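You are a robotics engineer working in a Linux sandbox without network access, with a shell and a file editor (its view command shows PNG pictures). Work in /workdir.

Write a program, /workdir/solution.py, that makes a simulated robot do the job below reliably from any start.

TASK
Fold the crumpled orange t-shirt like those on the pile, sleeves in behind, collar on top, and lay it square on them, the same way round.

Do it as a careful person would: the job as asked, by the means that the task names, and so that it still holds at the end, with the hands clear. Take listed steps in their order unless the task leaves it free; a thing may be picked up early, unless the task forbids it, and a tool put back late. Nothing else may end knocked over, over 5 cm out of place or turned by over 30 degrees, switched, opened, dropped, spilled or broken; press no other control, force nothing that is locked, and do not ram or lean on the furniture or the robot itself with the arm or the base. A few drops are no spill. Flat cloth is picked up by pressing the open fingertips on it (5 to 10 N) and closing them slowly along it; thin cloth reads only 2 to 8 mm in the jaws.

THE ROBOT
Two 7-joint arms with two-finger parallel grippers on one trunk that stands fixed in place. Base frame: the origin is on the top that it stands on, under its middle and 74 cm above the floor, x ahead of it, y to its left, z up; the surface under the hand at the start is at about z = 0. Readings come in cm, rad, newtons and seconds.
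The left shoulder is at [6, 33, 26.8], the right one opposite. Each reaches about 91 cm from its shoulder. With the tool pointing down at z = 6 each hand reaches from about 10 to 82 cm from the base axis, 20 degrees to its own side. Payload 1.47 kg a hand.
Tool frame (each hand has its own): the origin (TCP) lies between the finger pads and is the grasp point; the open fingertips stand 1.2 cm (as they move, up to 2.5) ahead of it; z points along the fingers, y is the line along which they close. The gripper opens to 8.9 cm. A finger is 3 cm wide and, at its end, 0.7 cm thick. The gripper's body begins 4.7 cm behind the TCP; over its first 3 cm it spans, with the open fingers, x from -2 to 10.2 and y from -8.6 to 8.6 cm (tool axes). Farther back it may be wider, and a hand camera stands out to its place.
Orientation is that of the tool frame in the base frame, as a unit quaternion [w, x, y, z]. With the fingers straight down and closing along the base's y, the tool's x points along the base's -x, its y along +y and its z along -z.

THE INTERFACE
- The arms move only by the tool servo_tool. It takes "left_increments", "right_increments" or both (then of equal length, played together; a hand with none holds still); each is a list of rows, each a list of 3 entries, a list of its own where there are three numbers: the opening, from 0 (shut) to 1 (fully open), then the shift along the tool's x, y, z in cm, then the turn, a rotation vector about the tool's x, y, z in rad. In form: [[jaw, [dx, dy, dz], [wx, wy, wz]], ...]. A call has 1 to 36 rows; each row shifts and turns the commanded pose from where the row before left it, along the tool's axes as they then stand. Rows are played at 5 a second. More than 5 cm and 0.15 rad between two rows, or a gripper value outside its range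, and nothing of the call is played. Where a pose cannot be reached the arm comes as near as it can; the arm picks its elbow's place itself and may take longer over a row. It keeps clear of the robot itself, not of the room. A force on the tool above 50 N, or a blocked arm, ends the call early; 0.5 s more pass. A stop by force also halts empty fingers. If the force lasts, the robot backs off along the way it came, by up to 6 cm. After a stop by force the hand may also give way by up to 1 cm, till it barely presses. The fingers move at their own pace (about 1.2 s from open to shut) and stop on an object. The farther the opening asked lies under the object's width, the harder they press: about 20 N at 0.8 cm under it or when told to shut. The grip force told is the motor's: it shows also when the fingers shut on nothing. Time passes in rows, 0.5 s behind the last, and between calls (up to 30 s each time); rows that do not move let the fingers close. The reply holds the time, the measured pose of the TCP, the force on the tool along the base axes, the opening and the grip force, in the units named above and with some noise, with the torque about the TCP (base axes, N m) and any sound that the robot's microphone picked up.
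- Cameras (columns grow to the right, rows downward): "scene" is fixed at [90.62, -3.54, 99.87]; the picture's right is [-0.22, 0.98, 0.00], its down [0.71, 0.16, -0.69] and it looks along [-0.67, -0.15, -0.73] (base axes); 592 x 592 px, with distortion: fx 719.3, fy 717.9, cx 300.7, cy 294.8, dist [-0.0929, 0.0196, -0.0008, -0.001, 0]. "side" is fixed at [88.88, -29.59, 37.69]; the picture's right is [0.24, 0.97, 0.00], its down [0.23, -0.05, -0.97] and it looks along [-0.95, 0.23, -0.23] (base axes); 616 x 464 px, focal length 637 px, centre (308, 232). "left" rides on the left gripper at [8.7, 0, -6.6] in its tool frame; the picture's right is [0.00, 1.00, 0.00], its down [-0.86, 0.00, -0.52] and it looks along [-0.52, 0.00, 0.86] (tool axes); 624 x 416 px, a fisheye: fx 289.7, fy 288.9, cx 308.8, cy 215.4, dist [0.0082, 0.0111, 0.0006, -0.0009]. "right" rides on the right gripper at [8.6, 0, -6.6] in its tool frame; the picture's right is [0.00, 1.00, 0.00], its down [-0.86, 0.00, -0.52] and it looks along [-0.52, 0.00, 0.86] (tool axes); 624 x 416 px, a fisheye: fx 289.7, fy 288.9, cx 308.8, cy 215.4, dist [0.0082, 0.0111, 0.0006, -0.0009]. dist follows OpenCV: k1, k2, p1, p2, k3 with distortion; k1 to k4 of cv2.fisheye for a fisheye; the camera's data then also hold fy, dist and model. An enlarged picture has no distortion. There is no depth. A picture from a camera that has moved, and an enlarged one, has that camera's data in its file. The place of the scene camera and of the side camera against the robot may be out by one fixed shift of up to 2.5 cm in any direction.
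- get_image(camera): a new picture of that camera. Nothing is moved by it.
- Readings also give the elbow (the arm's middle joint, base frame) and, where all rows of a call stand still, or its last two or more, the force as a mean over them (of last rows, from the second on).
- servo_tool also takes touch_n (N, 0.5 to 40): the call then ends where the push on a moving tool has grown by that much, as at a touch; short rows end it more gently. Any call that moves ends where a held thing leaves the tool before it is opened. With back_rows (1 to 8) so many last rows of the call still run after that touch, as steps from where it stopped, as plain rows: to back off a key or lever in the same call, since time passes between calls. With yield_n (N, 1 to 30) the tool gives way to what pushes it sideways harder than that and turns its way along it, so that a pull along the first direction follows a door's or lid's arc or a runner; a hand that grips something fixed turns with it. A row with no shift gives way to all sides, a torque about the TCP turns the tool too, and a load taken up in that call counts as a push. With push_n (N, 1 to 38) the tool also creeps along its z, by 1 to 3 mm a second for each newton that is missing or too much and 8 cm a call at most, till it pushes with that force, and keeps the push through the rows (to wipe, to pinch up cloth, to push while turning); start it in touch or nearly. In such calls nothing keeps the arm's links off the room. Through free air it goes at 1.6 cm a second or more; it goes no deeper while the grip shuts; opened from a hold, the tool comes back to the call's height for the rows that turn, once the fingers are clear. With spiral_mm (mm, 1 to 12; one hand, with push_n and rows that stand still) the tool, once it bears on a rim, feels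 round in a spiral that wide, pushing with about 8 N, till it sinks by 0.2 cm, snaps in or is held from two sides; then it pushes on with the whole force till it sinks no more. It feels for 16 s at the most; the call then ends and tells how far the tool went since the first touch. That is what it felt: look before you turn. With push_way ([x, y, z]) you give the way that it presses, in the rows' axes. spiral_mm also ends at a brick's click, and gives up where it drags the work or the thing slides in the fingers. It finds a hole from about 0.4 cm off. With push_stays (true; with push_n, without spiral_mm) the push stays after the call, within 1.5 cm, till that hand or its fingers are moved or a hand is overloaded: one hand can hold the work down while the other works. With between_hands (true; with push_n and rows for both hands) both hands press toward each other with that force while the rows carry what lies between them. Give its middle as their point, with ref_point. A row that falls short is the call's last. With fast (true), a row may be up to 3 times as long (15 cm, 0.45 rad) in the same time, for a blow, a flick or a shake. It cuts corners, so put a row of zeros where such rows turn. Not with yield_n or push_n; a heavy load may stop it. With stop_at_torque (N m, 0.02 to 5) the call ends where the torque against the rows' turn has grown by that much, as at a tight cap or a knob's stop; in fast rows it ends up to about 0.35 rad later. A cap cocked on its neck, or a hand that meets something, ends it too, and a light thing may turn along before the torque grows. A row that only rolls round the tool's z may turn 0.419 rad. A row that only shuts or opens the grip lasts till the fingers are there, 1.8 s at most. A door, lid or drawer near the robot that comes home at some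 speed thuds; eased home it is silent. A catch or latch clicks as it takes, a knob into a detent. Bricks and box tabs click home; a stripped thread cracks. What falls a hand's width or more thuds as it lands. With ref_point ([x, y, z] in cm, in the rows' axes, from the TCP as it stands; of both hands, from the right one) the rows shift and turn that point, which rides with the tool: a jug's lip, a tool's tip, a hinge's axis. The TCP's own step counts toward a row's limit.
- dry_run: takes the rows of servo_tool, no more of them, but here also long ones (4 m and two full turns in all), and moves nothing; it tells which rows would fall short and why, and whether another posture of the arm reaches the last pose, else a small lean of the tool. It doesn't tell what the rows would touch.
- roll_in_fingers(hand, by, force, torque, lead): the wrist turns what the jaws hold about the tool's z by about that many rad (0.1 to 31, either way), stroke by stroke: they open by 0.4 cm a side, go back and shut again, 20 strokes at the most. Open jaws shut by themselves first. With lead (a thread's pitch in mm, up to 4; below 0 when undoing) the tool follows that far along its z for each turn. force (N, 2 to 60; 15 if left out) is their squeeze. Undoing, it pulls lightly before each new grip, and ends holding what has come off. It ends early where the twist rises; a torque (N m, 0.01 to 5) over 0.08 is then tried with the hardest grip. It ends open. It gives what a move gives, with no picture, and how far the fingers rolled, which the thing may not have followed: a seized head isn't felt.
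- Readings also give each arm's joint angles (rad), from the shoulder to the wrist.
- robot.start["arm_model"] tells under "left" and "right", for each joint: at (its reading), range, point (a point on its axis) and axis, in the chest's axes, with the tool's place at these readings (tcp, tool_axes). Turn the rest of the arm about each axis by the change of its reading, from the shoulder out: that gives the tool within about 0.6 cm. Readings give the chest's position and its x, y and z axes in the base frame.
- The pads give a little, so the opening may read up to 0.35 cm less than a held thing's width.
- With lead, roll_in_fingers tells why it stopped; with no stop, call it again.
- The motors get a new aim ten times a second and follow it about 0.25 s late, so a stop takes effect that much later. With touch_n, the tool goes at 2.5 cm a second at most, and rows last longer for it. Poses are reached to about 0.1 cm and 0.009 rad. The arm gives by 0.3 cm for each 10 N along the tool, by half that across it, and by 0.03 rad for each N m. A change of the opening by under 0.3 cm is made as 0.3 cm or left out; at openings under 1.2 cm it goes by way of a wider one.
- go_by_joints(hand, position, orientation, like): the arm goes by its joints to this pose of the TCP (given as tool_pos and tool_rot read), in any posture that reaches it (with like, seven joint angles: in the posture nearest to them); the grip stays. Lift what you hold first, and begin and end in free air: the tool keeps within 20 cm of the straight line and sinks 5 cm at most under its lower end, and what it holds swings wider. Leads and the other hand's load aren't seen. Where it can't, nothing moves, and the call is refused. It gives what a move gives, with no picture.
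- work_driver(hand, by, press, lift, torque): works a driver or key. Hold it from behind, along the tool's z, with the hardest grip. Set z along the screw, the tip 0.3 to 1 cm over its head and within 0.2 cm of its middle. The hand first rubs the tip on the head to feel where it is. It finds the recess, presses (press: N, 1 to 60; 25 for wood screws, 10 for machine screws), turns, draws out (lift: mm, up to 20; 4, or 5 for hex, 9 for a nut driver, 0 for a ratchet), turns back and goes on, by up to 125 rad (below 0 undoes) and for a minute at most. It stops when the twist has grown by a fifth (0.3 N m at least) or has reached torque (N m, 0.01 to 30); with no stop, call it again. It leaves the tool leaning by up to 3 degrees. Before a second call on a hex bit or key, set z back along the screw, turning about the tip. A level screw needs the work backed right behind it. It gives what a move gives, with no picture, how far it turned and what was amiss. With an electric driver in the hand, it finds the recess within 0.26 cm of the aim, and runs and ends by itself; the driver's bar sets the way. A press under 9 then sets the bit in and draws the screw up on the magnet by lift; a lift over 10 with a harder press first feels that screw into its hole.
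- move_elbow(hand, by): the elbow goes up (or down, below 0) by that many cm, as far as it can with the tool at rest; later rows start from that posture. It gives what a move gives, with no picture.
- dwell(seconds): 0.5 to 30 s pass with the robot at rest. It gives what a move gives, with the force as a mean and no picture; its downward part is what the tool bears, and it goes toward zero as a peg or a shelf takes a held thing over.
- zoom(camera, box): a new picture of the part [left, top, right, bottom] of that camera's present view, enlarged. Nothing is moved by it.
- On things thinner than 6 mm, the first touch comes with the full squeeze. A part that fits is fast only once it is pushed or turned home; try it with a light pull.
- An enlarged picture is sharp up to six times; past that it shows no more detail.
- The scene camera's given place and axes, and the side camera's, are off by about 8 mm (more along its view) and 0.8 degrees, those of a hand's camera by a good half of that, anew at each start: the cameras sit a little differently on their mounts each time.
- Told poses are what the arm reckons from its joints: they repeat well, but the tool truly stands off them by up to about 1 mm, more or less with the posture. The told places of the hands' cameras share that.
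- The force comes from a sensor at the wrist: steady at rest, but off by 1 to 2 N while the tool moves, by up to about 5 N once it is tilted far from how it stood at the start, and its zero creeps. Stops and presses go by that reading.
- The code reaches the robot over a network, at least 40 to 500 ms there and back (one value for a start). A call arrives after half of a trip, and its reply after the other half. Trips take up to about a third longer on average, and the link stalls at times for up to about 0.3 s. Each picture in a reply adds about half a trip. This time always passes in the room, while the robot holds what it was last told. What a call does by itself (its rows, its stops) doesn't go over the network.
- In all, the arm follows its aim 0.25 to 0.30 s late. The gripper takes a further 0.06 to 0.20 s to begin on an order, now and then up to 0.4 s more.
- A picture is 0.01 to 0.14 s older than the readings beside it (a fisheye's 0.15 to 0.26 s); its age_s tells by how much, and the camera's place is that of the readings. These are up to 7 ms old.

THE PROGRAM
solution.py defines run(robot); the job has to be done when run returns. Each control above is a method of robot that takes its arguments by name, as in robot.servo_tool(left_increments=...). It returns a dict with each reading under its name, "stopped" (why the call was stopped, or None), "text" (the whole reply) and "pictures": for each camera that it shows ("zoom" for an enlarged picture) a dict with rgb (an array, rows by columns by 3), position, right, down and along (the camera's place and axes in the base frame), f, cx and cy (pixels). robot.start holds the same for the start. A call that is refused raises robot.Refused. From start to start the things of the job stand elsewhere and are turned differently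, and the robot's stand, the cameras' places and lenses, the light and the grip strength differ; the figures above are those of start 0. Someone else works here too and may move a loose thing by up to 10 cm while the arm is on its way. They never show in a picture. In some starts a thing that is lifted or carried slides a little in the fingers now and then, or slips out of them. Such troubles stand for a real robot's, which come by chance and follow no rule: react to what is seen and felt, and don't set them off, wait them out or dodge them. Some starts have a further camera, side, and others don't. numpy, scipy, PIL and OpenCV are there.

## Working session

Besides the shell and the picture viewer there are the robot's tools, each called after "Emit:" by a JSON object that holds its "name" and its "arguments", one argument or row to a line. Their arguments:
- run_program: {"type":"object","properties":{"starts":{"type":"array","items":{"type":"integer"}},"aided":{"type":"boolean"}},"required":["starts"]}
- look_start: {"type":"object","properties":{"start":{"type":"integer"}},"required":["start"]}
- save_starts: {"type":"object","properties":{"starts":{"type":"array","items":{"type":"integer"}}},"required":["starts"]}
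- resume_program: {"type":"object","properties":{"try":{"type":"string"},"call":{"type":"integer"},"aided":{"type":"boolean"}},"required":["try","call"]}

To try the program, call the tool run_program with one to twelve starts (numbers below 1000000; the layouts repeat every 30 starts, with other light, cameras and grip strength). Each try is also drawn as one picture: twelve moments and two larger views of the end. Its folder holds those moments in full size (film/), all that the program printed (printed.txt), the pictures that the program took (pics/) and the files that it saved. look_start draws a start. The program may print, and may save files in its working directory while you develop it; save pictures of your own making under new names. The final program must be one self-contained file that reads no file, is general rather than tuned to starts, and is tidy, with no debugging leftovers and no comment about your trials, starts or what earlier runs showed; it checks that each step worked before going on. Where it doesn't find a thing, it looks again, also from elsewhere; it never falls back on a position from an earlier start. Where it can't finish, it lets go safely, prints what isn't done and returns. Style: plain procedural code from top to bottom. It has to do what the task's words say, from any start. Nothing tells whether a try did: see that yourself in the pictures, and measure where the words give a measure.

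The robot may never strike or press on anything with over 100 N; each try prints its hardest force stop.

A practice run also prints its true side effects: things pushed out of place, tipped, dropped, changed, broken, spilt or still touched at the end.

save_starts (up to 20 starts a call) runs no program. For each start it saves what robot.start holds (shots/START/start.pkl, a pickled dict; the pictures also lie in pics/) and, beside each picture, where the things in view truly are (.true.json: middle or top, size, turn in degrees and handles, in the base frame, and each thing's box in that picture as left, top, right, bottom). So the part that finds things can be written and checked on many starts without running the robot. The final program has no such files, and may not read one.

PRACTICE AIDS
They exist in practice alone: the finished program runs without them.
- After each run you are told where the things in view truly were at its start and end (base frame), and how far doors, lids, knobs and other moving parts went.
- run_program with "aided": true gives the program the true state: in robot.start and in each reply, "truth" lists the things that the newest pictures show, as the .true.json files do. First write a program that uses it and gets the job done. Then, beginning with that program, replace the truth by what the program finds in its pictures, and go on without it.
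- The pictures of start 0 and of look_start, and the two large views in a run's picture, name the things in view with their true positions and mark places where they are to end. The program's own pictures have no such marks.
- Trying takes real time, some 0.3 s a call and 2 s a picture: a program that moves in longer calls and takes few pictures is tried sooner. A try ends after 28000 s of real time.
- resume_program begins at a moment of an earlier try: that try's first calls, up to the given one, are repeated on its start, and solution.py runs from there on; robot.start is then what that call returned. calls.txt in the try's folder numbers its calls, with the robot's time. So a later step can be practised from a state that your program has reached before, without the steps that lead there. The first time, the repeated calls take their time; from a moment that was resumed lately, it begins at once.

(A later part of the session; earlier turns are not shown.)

```bash
cd /workdir; wc -l dev/*.py; cat dev/p0_dev.py; cat dev/p1_motion.py
```

```text
     7 dev/a.py
    14 dev/big.py
    28 dev/cam.py
    18 dev/data.py
    21 dev/e1.py
    43 dev/e2.py
   176 dev/e3.py
    18 dev/end.py
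    34 dev/fake.py
    15 dev/kin.py
   123 dev/lib0.py
    11 dev/lk.py
    18 dev/mont.py
    45 dev/off.py
    72 dev/p0_dev.py
   288 dev/p1_motion.py
   217 dev/p2_old.py
   233 dev/p2_view.py
   236 dev/p3_hands.py
   185 dev/p3_old.py
   464 dev/p4_foldhold.py
   363 dev/p4_old.py
   500 dev/p4_spread.py
   490 dev/p4_steps.py
    18 dev/replay.py
    15 dev/rows.py
    14 dev/sheet.py
     6 dev/state.py
    20 dev/sum.py
    49 dev/synth.py
     7 dev/t.py
     2 dev/variants.py
    46 dev/x1.py
  3796 total
import time as _time
_T0 = _time.time()
P = {"margin": 0.5, "closing": 3, "release": 0.45, "sleeve": 4.2, "hem": 3.4, "half": 4.4, "packet": 3.0, "lean": 25, "bend": 0.3, "drop": 2.0,
     "slack": 3.0, "wipe": 2.5, "flat": 0.8, "lax": 1.4, "over": 1.0, "lay lean": 0, "steps": 14, "hem x": 11.0, "corner": 2.8, "taper": 1.2,
     "collar first": 1, "collar half": 24.0, "half margin": 0.6, "half drop": 3.5, "half wipe": 2.5, "packet margin": 0.5, "packet wipe": 3,
     "half cost": [8, 4, 0], "packet cost": [2, 0.5, 0], "inset": 2.0, "push lean": 12, "slide": 11, "lift": 20, "taut": 0.3, "pile y": 43,
     "floor": 0.1, "half back": [6, 7], "half taut": 0.2, "half lean": 25, "shares": [0, 0, 0, 0.1, 0.2, 1, 1], "hem spare": 4.3, "free": 15.8, "scoop": 4.6, "scoop margin": -0.6, "hang lean": 30}
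VARIANTS = {}
def log(*a):
    with open("log.txt", "a") as f:
        print("[%5.1f %4.0f]" % (W["now"]["time"], _time.time() - _T0), *a, file=f)
def note_reply(paths=None):
    n = W["now"]
    log("   ", *["%s %s g%.2f F%s q%s" % (h[0], np.round(pose_of(h)[:6], 1).tolist(), n[h + "_finger_gap"], n[h + "_ft_force"], np.round(joints(h), 2).tolist()) for h in (paths or HANDS)])
    for l in n["text"].split("\n"):
        if "reach" in l or "stopp" in l or "sound" in l or "heard" in l:
            log("    !!", l[:150])
def truth():
    for t in W.get("truth") or []:
        if t["name"] == "orange t-shirt":
            return {k: t.get(k) for k in ("own_corners", "neck", "top_z", "lies_open", "centre")}
def truth_now():
    if not W["robot"].start.get("truth") or not P.get("peek", 1):
        return ""
    take_picture("scene")
    return truth()
def keep(name, image):
    W["kept"] = W.get("kept", 0) + 1
    cv2.imwrite("v%02d_%s.png" % (W["kept"], name), image[:, :, ::-1] if image.ndim == 3 else image)
def show(view, near=None):
    im = np.ascontiguousarray((np.clip(view, 0, 1.3) * 190).astype(np.uint8))
    if near is None:
        return im
    r, c = ((near - MAP_FROM) / CELL).astype(int) + 100
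    return cv2.resize(np.pad(im, ((100, 100), (100, 100), (0, 0)))[r - 80:r + 80, c - 80:c + 80], (250, 250), interpolation=cv2.INTER_CUBIC)
def dev_look(views, cloth):
    import pickle
    im = show((views[0][0] + views[1][0]) / 2)[100:350, 165:455].copy()
    box = box_of(cloth["mask"]) if cloth else {}
    if cloth:
        cv2.putText(im, "a%d p%d %.1fx%.1f f%.2f" % (cloth["area"], cloth["print"], box["width"], box["length"], box["fill"]), (3, 244), 0, 0.45, (0, 0, 200), 1)
    keep(W["stage"].replace(" ", "_"), im)
    log("LOOK", W["kept"], W["stage"].replace(" ", "_"), "area %d print %d call %d" % (cloth["area"] if cloth else 0, cloth["print"] if cloth else 0, W["robot"].calls), {k: np.round(v, 2).tolist() for k, v in box.items()}, truth())
    pickle.dump(dict({k: v for k, v in W.items() if k not in ("robot", "now", "truth")}, call=W["robot"].calls), open("state%02d.pkl" % W["kept"], "wb"), protocol=2)
def dev_end():
    if P.get("end look", 1):
        views = [top_view(take_picture(hand), 0.5) for hand in HANDS]
        dev_look(views, find_cloth(views))
class Counting:
    def __init__(s, robot, calls=0):
        s.robot, s.calls, s.start, s.Refused = robot, calls, robot.start, robot.Refused
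    def __getattr__(s, name):
        def call(**k):
            r = getattr(s.robot, name)(**k)
            s.calls += 1
            return r
        return call
STATE = None
def dev_setup(robot):
    import pickle, base64
    if STATE:
        W.update(pickle.loads(base64.b64decode(STATE)))
        W.update(robot=Counting(robot, W.get("call", 0)), now=robot.start, kept=0)
        P.update(RESUME)
        if "by time" in P:
            P.update(P["by time"][min(P["by time"], key=lambda t: abs(t - robot.start["time"]))])
            log("P", {k: v for k, v in P.items() if k != "by time"})
        return True
    p = np.array(robot.start["left_tool_pos"] + robot.start["right_tool_pos"])
    W["sid"] = int(np.argmin(np.linalg.norm(np.array(IDS) - p, axis=1)))
    P.update(VARIANTS.get(W["sid"], {}))
IDS = [[38.83, 5.23, 32.39, 40.5, -36.6, 28.96], [46.22, 2.26, 30.47, 34.26, -31.12, 35.69], [38.93, 4.39, 30.16, 45.87, -43.17, 28.98], [46.25, -1.87, 35.98, 42.48, -34.94, 30.66], [38.79, -5.26, 29.04, 41.56, -47.56, 34.35], [38.46, -7.33, 33.71, 40.67, -44.2, 28.57], [39.06, -2.67, 35.45, 37.1, -43.67, 30.26], [49.11, 1.58, 31.29, 42.64, -45.25, 32.78], [53.83, -2.22, 26.16, 42.32, -48.48, 32.9], [38.71, -5.88, 31.0, 37.78, -51.77, 35.28], [48.85, 3.41, 26.74, 44.14, -46.5, 28.18], [31.95, -2.87, 36.68, 40.65, -49.55, 29.57], [38.54, -6.91, 34.78, 41.8, -48.52, 27.9], [41.72, 20.03, 31.31, 36.69, -13.68, 36.27], [36.5, 14.16, 36.08, 42.66, -17.89, 27.89], [35.49, 16.52, 33.05, 36.28, -14.76, 32.55], [46.66, 20.85, 26.18, 42.69, -17.97, 27.01], [46.27, -1.86, 35.39, 34.18, -45.37, 34.69], [46.24, -2.01, 32.89, 40.37, -51.8, 31.95], [38.88, -4.73, 29.6, 41.49, -48.83, 29.57], [46.3, -1.92, 28.72, 31.49, -46.46, 28.82], [39.01, 3.44, 31.14, 36.56, -28.33, 35.58], [45.57, -8.14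, 25.97, 33.25, -51.33, 36.75], [38.94, 4.31, 32.47, 45.03, -36.76, 27.5], [42.98, 17.11, 29.65, 44.12, -13.74, 27.5], [31.79, -3.89, 36.65, 38.27, -51.37, 35.12], [40.07, 23.19, 33.9, 41.42, -20.65, 31.22], [46.26, 2.81, 35.17, 38.05, -37.48, 30.49], [46.17, 3.2, 26.36, 33.98, -31.4, 35.17], [42.58, 18.07, 30.44, 37.66, -10.65, 36.11]]
import numpy as np
import cv2
from scipy import ndimage
from scipy.spatial import cKDTree
from scipy.spatial.transform import Rotation as Rot

# A pose is [x, y, z, yaw, lean x, lean y, jaw] in cm and degrees; x, y and z are those of the shut
# fingertips. With no lean the fingers point straight down; the lean is the way that the wrist tips
# over. Yaw is not wrapped.
HANDS = ("left", "right")
SIDE = {"left": 1, "right": -1}
FINGERTIPS = np.array([0, 0, 2.45])  # in the tool frame, with the jaws half shut or more
FULL_OPENING = 8.9
FINGERS_DOWN = np.diag([-1.0, 1.0, -1.0])
# Balls that cover an arm which stands straight up: link, place from the shoulder, radius.
ARM_BALLS = np.array([
    (0, 0, 0, -24, 6), (0, 0, 0, -18, 4.8), (0, 0, 0, -12, 4.8), (1, 0, -1, -5, 5), (1, 0, -2, 0, 5),
    (2, 0, 8, 0, 5), (2, 0, 8, 8, 5), (2, 0, 2, 13, 5), (3, 0, 0, 19, 5), (3, 3, -4, 25, 5),
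    (3, 5.2, -5, 29.3, 5), (4, 5.2, 5, 29.3, 5), (4, 2, 7, 35, 5), (4, -2.5, 7, 40, 4.5),
    (4, -2.5, 0, 42, 4.8), (5, -2.5, -1, 49, 4.6), (5, -2.5, -5, 56, 4), (5, -2.5, -6.5, 63.6, 4.2),
    (6, -2.5, 1, 63.6, 4.6), (6, -10.1, 0, 62, 4.6), (6, -10.1, 0, 68, 4.4)])
# Balls that cover a gripper, in the tool frame: place, shift along y when fully open, radius.
HAND_BALLS = np.array([
    (0, 0, -14, 0, 4.5), (0, 2.5, -9, 0, 4), (0, -2.5, -9, 0, 4), (-4.5, 0, -9, 0, 2.6), (5, 0, -10, 0, 2),
    (8.7, 0, -7.5, 0, 2.4), (0, 3, -4, 3.8, 1.8), (0, -3, -4, -3.8, 1.8), (0, 0.5, 0, 4.4, 1.5),
    (0, -0.5, 0, -4.4, 1.5)])
RADII = np.r_[ARM_BALLS[:, 4], HAND_BALLS[:, 4]]
MAST = np.array([(0, 0, 1, 4.8), (1, 0, 9, 4), (-5, 0, 9, 3.5)] + [(-0.1 * z, 0, z, 2.5) for z in range(14, 95, 4)])
ROOM = 3.0  # cm that a route should leave to all obstacles

W = {}  # what is known at present: the robot, its last readings, the room


def learn_arms(start):
    """Works out each arm's joint axes in the posture where all joints read zero."""
    W["arm"] = {}
    for hand in HANDS:
        model = start["arm_model"][hand]
        axes = np.array(model["axis"], float)
        arm = {"axes": axes / np.linalg.norm(axes, axis=1, keepdims=True), "range": np.array(model["range"]),
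               "points": np.array(model["point"]) + start["chest position"]}
        turns, shifts = link_frames(arm, -np.array(model["at"])[None])
        turns, shifts = turns[0], shifts[0]
        arm["points"] = np.einsum("kij,kj->ki", turns[:7], arm["points"]) + shifts[:7]
        arm["axes"] = np.einsum("kij,kj->ki", turns[:7], arm["axes"])
        arm["tcp"] = turns[7] @ (np.array(model["tcp"]) + start["chest position"]) + shifts[7]
        arm["tool"] = turns[7] @ np.array(model["tool_axes"]).T
        arm["tips"] = arm["tcp"] + arm["tool"] @ FINGERTIPS
        W["arm"][hand] = arm


def link_frames(arm, q):
    """The turn and shift of every link for each row of joint angles."""
    turns, shifts = [np.tile(np.eye(3), (len(q), 1, 1))], [np.zeros((len(q), 3))]
    for k in range(7):
        cross = np.cross(np.eye(3), arm["axes"][k])
        angle = q[:, k, None, None]
        turn = np.eye(3) + np.sin(angle) * cross + (1 - np.cos(angle)) * (cross @ cross)
        shifts.append(shifts[-1] + np.einsum("nij,nj->ni", turns[-1], arm["points"][k] - turn @ arm["points"][k]))
        turns.append(turns[-1] @ turn)
    return np.stack(turns, 1), np.stack(shifts, 1)


def orientation(poses):
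    poses = np.atleast_2d(poses)
    lean = np.radians(np.c_[-poses[:, 5], poses[:, 4], np.zeros(len(poses))])
    return Rot.from_rotvec(lean) * Rot.from_euler("z", poses[:, 3], degrees=True) * Rot.from_matrix(FINGERS_DOWN)


def tool_turn(hand):
    return Rot.from_quat(np.roll(W["now"][hand + "_tool_rot"], -1))


def joints(hand):
    return np.array(W["now"][hand + "_joint angles"], float)


def foot(hand):
    return W["arm"][hand]["points"][0, :2]


def pose_of(hand):
    """The measured pose, with the yaw counted on as far as the last joint is wound."""
    turn = tool_turn(hand)
    place = W["now"][hand + "_tool_pos"] + turn.apply(FINGERTIPS)
    up = turn.apply([0, 0, -1])
    lean = up[:2] / max(np.hypot(*up[:2]), 1e-9) * np.degrees(np.arccos(np.clip(up[2], -1, 1)))
    across = Rot.from_rotvec(np.radians([lean[1], -lean[0], 0])).apply(turn.apply([0, 1, 0]))
    yaw = np.degrees(np.arctan2(-across[0], across[1]))
    reach = place[:2] + 27 * up[:2] - foot(hand)
    wound = np.degrees(np.arctan2(reach[1], reach[0]) + SIDE[hand] * joints(hand)[6]) + 180
    return np.r_[place, yaw + 360 * round((wound - yaw) / 360), lean, W["jaw"][hand]]


def follow(hand, q, paths):
    """Joint angles along each path as the servo picks them, and how far it misses each pose."""
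    arm, q = W["arm"][hand], np.tile(q, (len(paths), 1))
    aims = orientation(paths.reshape(-1, 7)).as_matrix().reshape(*paths.shape[:2], 3, 3)
    turns, shifts = link_frames(arm, q)
    tips = turns[:, 7] @ arm["tips"] + shifts[:, 7]
    angles, misses = [], []
    for k in range(paths.shape[1]):
        for _ in range(3):
            axes = np.einsum("nkij,kj->nki", turns[:, :7], arm["axes"])
            points = np.einsum("nkij,kj->nki", turns[:, :7], arm["points"]) + shifts[:, :7]
            twist = Rot.from_matrix(aims[:, k] @ (turns[:, 7] @ arm["tool"]).transpose(0, 2, 1)).as_rotvec()
            error = np.c_[(paths[:, k, :3] - tips) / 100, twist]
            jacobian = np.concatenate([np.cross(axes, tips[:, None] - points) / 100, axes], 2)
            gram = jacobian.transpose(0, 2, 1) @ jacobian + 1e-4 * np.eye(6)
            q = q + np.clip(jacobian @ np.linalg.solve(gram, error[..., None]), -0.5, 0.5)[..., 0]
            turns, shifts = link_frames(arm, q)
            tips = turns[:, 7] @ arm["tips"] + shifts[:, 7]
        angles.append(q)
        misses.append(np.linalg.norm(paths[:, k, :3] - tips, axis=1))
    return np.stack(angles, 1), np.stack(misses, 1)


def balls(hand, q, jaw):
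    """The centres of the balls that cover arm and gripper, for each row of joint angles."""
    arm = W["arm"][hand]
    turns, shifts = link_frames(arm, q)
    link = np.r_[ARM_BALLS[:, 0], np.full(len(HAND_BALLS), 7)].astype(int)
    local = HAND_BALLS[:, :3] + jaw[:, None, None] * np.outer(HAND_BALLS[:, 3], [0, 1, 0])
    rest = np.concatenate([np.tile(ARM_BALLS[:, 1:4] + arm["points"][0], (len(q), 1, 1)),
                           local @ arm["tool"].T + arm["tcp"]], 1)
    return np.einsum("nkij,nkj->nki", turns[:, link], rest) + shifts[:, link]


def gaps(a, a_radii, b, b_radii):
    """The least gap between two sets of balls."""
    squares = (a * a).sum(-1)[..., :, None] + (b * b).sum(-1)[..., None, :] - 2 * a @ np.swapaxes(b, -1, -2)
    return (np.sqrt(np.maximum(squares, 0)) - a_radii[:, None] - b_radii).min((-1, -2))


def room_for(hand, paths):
    """The balls at each pose of each path, and the room in cm that is left there to each limit and obstacle."""
    q, miss = follow(hand, joints(hand), paths)
    c = balls(hand, q.reshape(-1, 7), paths[..., 6].ravel()).reshape(*q.shape[:2], -1, 3)
    low, high = W["arm"][hand]["range"].T
    return c, np.stack([
        5 - 5 * miss,
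        75 - np.linalg.norm(c[..., 19, :] - W["arm"][hand]["points"][0], axis=-1),
        25 * np.minimum(q - low, high - q).min(-1),
        np.minimum(gaps(c[..., 16:, :], RADII[16:], c[..., :8, :], RADII[:8]) - 1.3,
                   gaps(c[..., 21:, :], RADII[21:], c[..., 8:15, :], RADII[8:15])),
        gaps(c[..., 5:, :], RADII[5:], MAST[:, :3], MAST[:, 3]),
        np.minimum(c[..., 0] - RADII - W["walls"][0], W["walls"][1] - c[..., 0] - RADII + 1).min(-1),
        2 * (c[..., 5:-2, 2] - RADII[5:-2]).min(-1),
        gaps(c[..., 5:-2, :], RADII[5:-2], W["things"][:, :3], W["things"][:, 3]) + 2], -1)


def spread(hand, routes, counts):
    """Fills in the poses between the corners of each route, from where the hand stands."""
    corners = np.concatenate([np.tile(pose_of(hand), (len(routes), 1, 1)), routes], 1)
    return np.concatenate([a[:, None] + (b - a)[:, None] * (np.arange(1, n + 1) / n)[:, None]
                           for a, b, n in zip(corners.transpose(1, 0, 2), routes.transpose(1, 0, 2), counts)], 1)


def leg_rows(routes, step, turn):
    """How many rows each leg of the routes takes at so many cm and degrees a row."""
    counts = 1
    for hand, options in routes.items():
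        legs = np.diff(np.concatenate([np.tile(pose_of(hand), (len(options), 1, 1)), options], 1), axis=1)
        need = np.maximum(np.linalg.norm(legs[..., :3], axis=-1) / step, np.linalg.norm(legs[..., 3:6], axis=-1) / turn)
        counts = np.maximum(counts, np.ceil(need.max(0)).astype(int))
    return counts


def leeway(*spans):
    """Ways in which a route may be bent: one for each entry, of each corner, that has a span."""
    spans = np.array(spans, float)
    return np.array([np.where(np.arange(spans.size) == k, spans.ravel(), 0).reshape(spans.shape)
                     for k in np.flatnonzero(spans)]).reshape(-1, *spans.shape)


def lack(rooms):
    return np.maximum(ROOM - rooms, 0).reshape(len(rooms), -1)


def bend(routes, ways, counts):
    """Bends both hands' routes, as little as it takes, till they leave room. Gives routes, room and their cost."""
    split = len(ways["left"])
    amounts, best = np.zeros(split + len(ways["right"])), None
    for attempt in range(9):
        bent, c, rooms = {}, {}, {}
        for hand, own in zip(HANDS, (amounts[:split], amounts[split:])):
            nudges = own + 0.05 * np.eye(len(own) + 1, len(own), -1)
            bent[hand] = routes[hand] + np.tensordot(nudges, ways[hand], 1)
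            c[hand], rooms[hand] = room_for(hand, spread(hand, bent[hand], counts))
        lefts = np.r_[0:split + 1, np.zeros(len(amounts) - split, int)]
        rights = np.r_[np.zeros(split + 1, int), 1:len(amounts) - split + 1]
        apart = gaps(c["left"][lefts], RADII, c["right"][rights], RADII)[..., None] - 0.5
        both = np.concatenate([rooms["left"][lefts], rooms["right"][rights], apart], -1)
        room = both[0].min()
        cost = 2 * max(ROOM - room, 0) + 0.1 * amounts @ amounts
        if best is None or cost < best[2]:
            best = {hand: bent[hand][0] for hand in HANDS}, room, cost
            W["explain"] = "it%d bend %.1f " % (attempt, amounts @ amounts) + " ".join("%s%s %.1f@%d" % ("LR="[k // 8], "reach stretch joints self mast walls table things".split()[k % 8] if k < 16 else "", both[0, :, k].min(), np.searchsorted(np.cumsum(counts), both[0, :, k].argmin() + 1)) for k in range(17) if both[0, :, k].min() < 2.2)  #DEV
        if room > ROOM - 0.7 or not len(amounts) or room < -25 + 4 * min(attempt, 5):
            break
        lacks = lack(both)
        slopes = (lacks[1:] - lacks[0]) / 0.05
        step = np.linalg.solve(slopes @ slopes.T + 0.6 * np.eye(len(amounts)), slopes @ lacks[0] + 0.2 * amounts)
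        amounts = amounts - step / max(1, np.abs(step).max() / 0.8)
    return best


def choose(options):
    """Picks and bends a route for each hand, out of its list of (route, ways to bend it, cost)."""
    routes = {hand: np.array([option[0] for option in options[hand]], float) for hand in HANDS}
    counts = leg_rows(routes, 7, 30)
    c, costs = {}, {}
    for hand in HANDS:
        c[hand], rooms = room_for(hand, spread(hand, routes[hand], counts))
        costs[hand] = lack(rooms).max(1) + [option[2] for option in options[hand]]
    crowding = np.array([lack(gaps(each, RADII, c["right"], RADII)).max(1) for each in c["left"]])
    totals, best = np.add.outer(costs["left"], costs["right"]) + 0.7 * crowding, None
    for k in np.argsort(totals, axis=None)[:3]:
        picks = {hand: options[hand][i] for hand, i in zip(HANDS, np.unravel_index(k, totals.shape))}
        picked = {hand: np.array(picks[hand][0], float) for hand in HANDS}
        bent, room, cost = bend(picked, {hand: picks[hand][1] for hand in HANDS},
                                leg_rows({hand: picked[hand][None] for hand in HANDS}, 7, 30))
        cost += sum(picks[hand][2] for hand in HANDS)
        if best is None or cost < best["cost"]:
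            best = {"routes": bent, "room": room, "cost": cost}
            best["explain"] = W["explain"]  #DEV
        if best["room"] > ROOM - 1.2:
            break
    return best


def move(routes, step=4.6, turn=8.0, rows=1, **options):
    """Plays the hands' routes together, at least `rows` rows to a leg. False if the robot stopped short.

    Where cloth slips out of a hand, that is noted and the routes are played to their end."""
    routes = {hand: np.array(route, float).reshape(1, -1, 7) for hand, route in routes.items()}
    counts = np.maximum(leg_rows(routes, step, turn), rows)
    paths = {hand: spread(hand, route, counts)[0] for hand, route in routes.items()}
    longest = 3 if options.get("fast") else 1
    done = 0
    while done < counts.sum():
        parts, increments = {hand: path[done:done + 36] for hand, path in paths.items()}, {}
        for hand, part in parts.items():
            turns = Rot.concatenate([tool_turn(hand), orientation(part)])
            places = np.vstack([pose_of(hand)[:3], part[:, :3]]) - turns.apply(FINGERTIPS)
            shifts = turns[:-1].inv().apply(np.diff(places, axis=0))
            twists = (turns[:-1].inv() * turns[1:]).as_rotvec()
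            shifts[0] *= min(1, 4.95 * longest / max(np.linalg.norm(shifts[0]), 1e-9))
            twists[0] *= min(1, 0.149 * longest / max(np.linalg.norm(twists[0]), 1e-9))
            increments[hand + "_increments"] = [[float(np.clip(jaw, 0, 1)), s.tolist(), t.tolist()]
                                                for jaw, s, t in zip(part[:, 6], shifts, twists)]
        W["now"] = W["robot"].servo_tool(**increments, **options)
        why = W["now"]["stopped"]
        off = sum(np.linalg.norm(part[:, :3] - pose_of(hand)[:3], axis=1) for hand, part in parts.items())
        last = int(np.argmin(off)) if why else len(off) - 1
        W["jaw"].update({hand: float(part[last, 6]) for hand, part in parts.items()})
        note_reply(paths)  #DEV
        if why and "left the tool" in why:
            W["slipped"] = True
        elif why or (off[last] > 2.5 and "push_n" not in options):
            return False
        done += last + 1
    return True


def changed(pose, **parts):
    """A copy of the pose with some of xy, z, yaw, lean and jaw replaced."""
    pose = np.array(pose, float)
    for name, where in (("xy", slice(0, 2)), ("z", 2), ("yaw", 3), ("lean", slice(4, 6)), ("jaw", 6)):
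        if name in parts:
            pose[where] = parts[name]
    return pose


def heading(degrees):
    return np.array([np.cos(np.radians(degrees)), np.sin(np.radians(degrees))])


def bearing(vector):
    return np.degrees(np.arctan2(vector[1], vector[0]))


def unit(vector):
    return np.asarray(vector, float) / max(np.linalg.norm(vector), 1e-9)


def normal(vector):
    return np.array([-vector[1], vector[0]])
```

```bash
cd /workdir; cat dev/p2_view.py
```

```text
CELL = 0.25  # cm to a cell of the map of the table; rows run along x, columns along y
MAP_FROM = np.array([-25.0, -80.0])
MAP_SHAPE = (400, 640)
PLACES = MAP_FROM + CELL * np.indices(MAP_SHAPE).transpose(1, 2, 0)
HEM_WIDTH, SLEEVE_SPAN, SHIRT_LENGTH = 33.0, 51.0, 45.2  # of the shirt as it lies flat
FOLDED = (21.3, 23.6)  # about the width and length of a folded shirt
STRIP = 19.4  # between the folds of its sides; it spreads a little as it is folded further
PRINT_MARGINS = (14.5, 10.6, 7.4, 10.6)  # from the middle of its print to the collar, a side, the fold and a side
BODY_ROWS = np.arange(3.0, 20.0, 2)  # distances from the hem at which the body's sides are clear of the sleeves


def take_picture(camera):
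    reply = W["robot"].get_image(camera=camera)
    W["truth"] = reply.get("truth")  #DEV
    return reply["pictures"][camera]


def top_view(picture, height):
    """A hand camera's picture as a map of the level at that height, and the cells that it shows."""
    offset = np.dstack([PLACES, np.full(MAP_SHAPE, height)]) - picture["position"]
    x, y, z = offset @ picture["right"], offset @ picture["down"], offset @ picture["along"]
    radius = np.hypot(x, y) + 1e-9
    angle = np.arctan2(radius, z)
    scale = angle * np.polyval(np.r_[picture["dist"][::-1], 1], angle ** 2) / radius
    columns, rows = picture["cx"] + picture["f"] * x * scale, picture["cy"] + picture["fy"] * y * scale
    rgb = np.ascontiguousarray(picture["rgb"])
    view = cv2.remap(rgb, columns.astype(np.float32), rows.astype(np.float32), cv2.INTER_LINEAR)
    seen = (angle < 1.04) & (rows > 1) & (rows < len(rgb) - 2) & (columns > 1) & (columns < rgb.shape[1] - 2)
    view = cv2.GaussianBlur(view.astype(np.float32), (0, 0), 0.7) + 1
    pale = seen & (view[..., 2] > 0.6 * view[..., 0]) & (PLACES[..., 0] < 48)
    bright = view[pale].sum(1) > np.median(view[pale].sum(1))
    return view / np.median(view[pale][bright], axis=0), seen


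def orange(view):
    red, green, blue = view.transpose(2, 0, 1)
    return (green < 0.7 * red) & (blue < 0.6 * red) & (red > 0.15)


def depth_in(mask):
    """How far each cell lies inside the mask, in cm; below zero outside."""
    inside, outside = (cv2.distanceTransform(m.astype(np.uint8), cv2.DIST_L2, 0) for m in (mask, ~mask))
    return CELL * np.where(mask, inside - 0.5, 0.5 - outside)


def value_at(field, places):
    cells = (np.asarray(places, float) - MAP_FROM) / CELL
    return ndimage.map_coordinates(field, np.moveaxis(cells, -1, 0), order=1, mode="nearest")


def blobs(mask, least):
    """The connected parts of a mask that cover at least so many square cm, the largest first."""
    labels, count = ndimage.label(mask)
    areas = np.bincount(labels.ravel(), minlength=count + 1)[1:] * CELL ** 2
    return [labels == k + 1 for k in np.argsort(-areas) if areas[k] >= least]


def box_of(mask, along=None):
    """Middle, direction, width and length of the smallest rectangle round a mask, and how full it is."""
    points = PLACES[mask].astype(np.float32)
    middle, (length, width), angle = cv2.minAreaRect(points)
    way = heading(angle)
    if width > length if along is None else abs(way @ along) < 0.707:
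        way, width, length = normal(way), length, width
    if along is not None and way @ along < 0:
        way = -way
    width, length = width + CELL, length + CELL
    return {"middle": np.array(middle), "along": way, "width": width, "length": length,
            "fill": len(points) * CELL ** 2 / (width * length)}


def beyond_box(box, places):
    """How far places lie outside a rectangle; below zero inside."""
    offset = places - box["middle"]
    return np.maximum(np.abs(offset @ box["along"]) - box["length"] / 2,
                      np.abs(offset @ normal(box["along"])) - box["width"] / 2)


def find_table_end(views):
    """Where the table ends ahead, and whether a board stands there rather than the grey floor lying beyond."""
    x, middle = PLACES[:, 0, 0], np.abs(PLACES[0, :, 1]) < 24
    bare = np.hstack([np.where((view[..., 1:2] < 0.58 * view[..., :1]), 1.0, view)[:, middle] for view, _ in views])
    profile = np.log(np.median(bare, axis=1))
    steps = np.abs(ndimage.gaussian_filter1d(profile, 2, axis=0, order=1)).sum(1) * ((x > 40) & (x < 71))
    end = np.argmax(steps > 0.6 * steps.max())
    end += np.argmax(steps[end:end + 8])
    red, _, blue = np.median(profile[end + 4:end + 16], axis=0)
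    return x[end], red - blue > 0.3


def find_print(view, seen, near=None):
    """The rectangle of a whole white print that lies on orange cloth, or None."""
    cloth = orange(view) & seen
    holes = ndimage.binary_fill_holes(cloth) & ~cloth
    for hole in blobs(holes, 60):
        box = box_of(hole)
        if box["fill"] > 0.82 and box["length"] < 14 and (near is None or np.linalg.norm(box["middle"] - near) < 14):
            return box
    return None


def find_clutter(views):
    """Places round the rims of dark things, such as a basket, that stand on the table near the work."""
    dark = np.all([(view.max(2) < 0.62) & ~ndimage.binary_fill_holes(orange(view)) & seen for view, seen in views], 0)
    dark &= (PLACES[..., 0] > 12) & (PLACES[..., 0] < min(W["end"] - 2, 50)) & (np.abs(PLACES[..., 1]) < 44)
    places = [np.zeros((0, 2))]
    for part in blobs(ndimage.binary_opening(dark, iterations=3), 60):
        low, high = PLACES[part].min(0) + 3, PLACES[part].max(0) - 3
        grid = np.mgrid[low[0]:high[0]:6j, low[1]:high[1]:3j]
        places.append(grid.reshape(2, -1).T)
    return np.vstack(places)


def white_holes(view, cloth):
    """The cells of white that orange cloth surrounds."""
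    return ndimage.binary_fill_holes(cloth) & ~cloth & (view[..., 2] > 0.55 * view[..., 0])


def find_cloth(views):
    """The shirt's silhouette from both hands' views, with its outline and how much of the print shows."""
    fields, weights, holes = [], [], []
    for view, seen in views:
        cloth = orange(view) & seen & (PLACES[..., 0] < W["end"] + (-0.5 if W["board"] else 3))
        cloth = ndimage.binary_opening(cloth & (beyond_box(W["pile"], PLACES) > 0.6), iterations=1)
        holes.append(white_holes(view, cloth))
        fields.append(np.clip(depth_in(ndimage.binary_fill_holes(cloth)), -4, 4))
        weights.append(np.clip(depth_in(seen), 0.001, 2))
    field = np.average(fields, axis=0, weights=weights)
    parts = blobs((field > 0) & (beyond_box(W["pile"], PLACES) > 0.6), 60)
    clear = [(part & (beyond_box(W["pile"], PLACES) > 6) & (np.abs(PLACES[..., 1]) < 42)).sum() for part in parts]
    if not parts or max(clear) * CELL ** 2 < 40:
        return None
    mask = ndimage.binary_fill_holes(parts[int(np.argmax(clear))])
    contour = max(cv2.findContours(mask.astype(np.uint8), cv2.RETR_EXTERNAL, cv2.CHAIN_APPROX_NONE)[0], key=len)
    outline = ndimage.gaussian_filter1d(MAP_FROM + CELL * contour[:, 0, ::-1], 1.5, axis=0, mode="wrap")
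    normals = np.roll(outline, -3, 0) - np.roll(outline, 3, 0)
    normals = np.c_[normals[:, 1], -normals[:, 0]] / (np.linalg.norm(normals, axis=1, keepdims=True) + 1e-9)
    normals *= np.sign(np.sum((outline - outline.mean(0)) * normals))
    known = depth_in(views[0][1] | views[1][1])
    real = (value_at(known, outline) > 0.8) & (outline[:, 0] < W["end"] - 0.8)
    return {"mask": mask, "depth": depth_in(mask), "area": mask.sum() * CELL ** 2, "middle": PLACES[mask].mean(0),
            "outline": (outline + 0.5 * CELL * normals)[real],
            "print": min((hole & mask).sum() for hole in holes) * CELL ** 2}


def find_corners(cloth):
    """The silhouette's jutting corners: place, the way into the cloth, and the share of a disc that cloth fills."""
    inside = PLACES[cloth["mask"]][::3]
    tree, corners = cKDTree(inside), []
    shares = 3 * CELL ** 2 * tree.query_ball_point(cloth["outline"], 4.5, return_length=True) / (np.pi * 4.5 ** 2)
    for k in np.argsort(shares):
        tip = cloth["outline"][k]
        if shares[k] < 0.43 and all(np.linalg.norm(tip - other[0]) > 5 for other in corners):
            corners.append((tip, unit(inside[tree.query_ball_point(tip, 4.5)].mean(0) - tip), shares[k]))
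    return corners


def edge_along(depth, start, way):
    """How far a silhouette reaches from a place inside it along a direction."""
    steps = np.arange(0, 60, 0.1)
    return steps[np.argmax(value_at(depth, start + steps[:, None] * way) < 0)]


def way_into(cloth, a, b):
    """The direction square to the line from a to b in which most of the cloth lies."""
    way = normal(unit(a - b))
    return way if (cloth["middle"] - a) @ way > 0 else -way


def find_hems(cloth, corners):
    """Pairs of square corners with a straight edge between them, as (misfit, a, b); the likeliest hem comes first."""
    hems = []
    for k, (a, _, a_share) in enumerate(corners):
        for b, _, b_share in corners[:k]:
            width, along = np.linalg.norm(a - b), way_into(cloth, a, b)
            if cloth["area"] < 780 or not 22 < width < 38 or max(a_share, b_share) > 0.39:
                continue
            edge = np.abs(value_at(cloth["depth"], np.linspace(a, b, 20))).mean()
            sides = sum(abs(value_at(cloth["depth"], tip + np.arange(2, 11)[:, None] * along).mean()) for tip in (a, b))
            hems.append((edge + 0.4 * sides + abs(width - HEM_WIDTH) / (12 if cloth["area"] > 1050 else 6), a, b))
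    return sorted(hems, key=lambda hem: hem[0])


def side_edges(cloth, shirt, sign, rows):
    """How far the cloth reaches to one side of the shirt's middle line, at some distances from its hem."""
    across = sign * normal(shirt["along"])
    return np.array([edge_along(cloth["depth"], shirt["hem"] + row * shirt["along"], across) for row in rows])


def extent(cloth, origin, way):
    return ((PLACES[cloth["mask"]] - origin) @ way).max()


def measure_flat(cloth, a, b):
    """The middle line of a shirt that lies flat with its hem from a to b and both sleeves out; None if it doesn't."""
    shirt = {"hem": (a + b) / 2, "along": way_into(cloth, a, b)}
    for _ in range(3):
        length = extent(cloth, shirt["hem"], shirt["along"])
        rows = np.r_[BODY_ROWS, length - 6, length - 5]
        left, right = (side_edges(cloth, shirt, sign, rows) for sign in (1, -1))
        slope, offset = np.polyfit(rows, (left - right) / 2, 1)
        across = normal(shirt["along"])
        shirt = {"hem": shirt["hem"] + offset * across, "along": unit(shirt["along"] + slope * across)}
    sleeves = [extent(cloth, shirt["hem"], sign * across) for sign in (1, -1)]
    body = np.r_[left[:-2], right[:-2]]
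    log("  flat? area %d length %.1f sleeves %s left %s right %s" % (cloth["area"], length, np.round(sleeves, 1), left.round(1), right.round(1)))  #DEV
    if (cloth["area"] < 1340 or not 39 < length < 48 or min(sleeves) < 20.5 or min(left[-2], right[-2]) < 13
            or np.abs(body - HEM_WIDTH / 2).max() > 3):
        return None
    return dict(shirt, length=length, half=np.median(body))


def measure_pile(pictures, near):
    """The pile's rectangle, with `along` toward the collar, its top and its print, from two pictures; or None."""
    marks = [find_print(*top_view(picture, 3), near) for picture in pictures]
    if None in marks:
        return None
    rays = [(picture["position"][:2] - mark["middle"]) / (picture["position"][2] - 3)
            for picture, mark in zip(pictures, marks)]
    rise = (marks[0]["middle"] - marks[1]["middle"]) @ (rays[1] - rays[0]) / np.sum((rays[1] - rays[0]) ** 2)
    mark = (marks[0]["middle"] + marks[1]["middle"] + rise * (rays[0] + rays[1])) / 2
    solid = np.all([ndimage.binary_fill_holes(orange(top_view(picture, 3 + rise)[0])) for picture in pictures], 0)
    ways = [heading(bearing(marks[0]["along"]) + turn) for turn in (0, 90, 180, 270)]
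    reaches = np.array([edge_along(depth_in(solid), mark, way) for way in ways])
    misfits = [np.minimum(np.abs(np.roll(reaches, -k) - PRINT_MARGINS), 4).sum() for k in range(4)]
    along = ways[int(np.argmin(misfits))]
    rough = {"middle": mark + 4.1 * along, "along": along, "width": FOLDED[0], "length": FOLDED[1]}
    parts = blobs(solid & (beyond_box(rough, PLACES) < 4), 300)
    if min(misfits) > 9 or not parts:
        return None
    return dict(box_of(parts[0], along), top=3 + rise, mark=mark, rough=rough)
```

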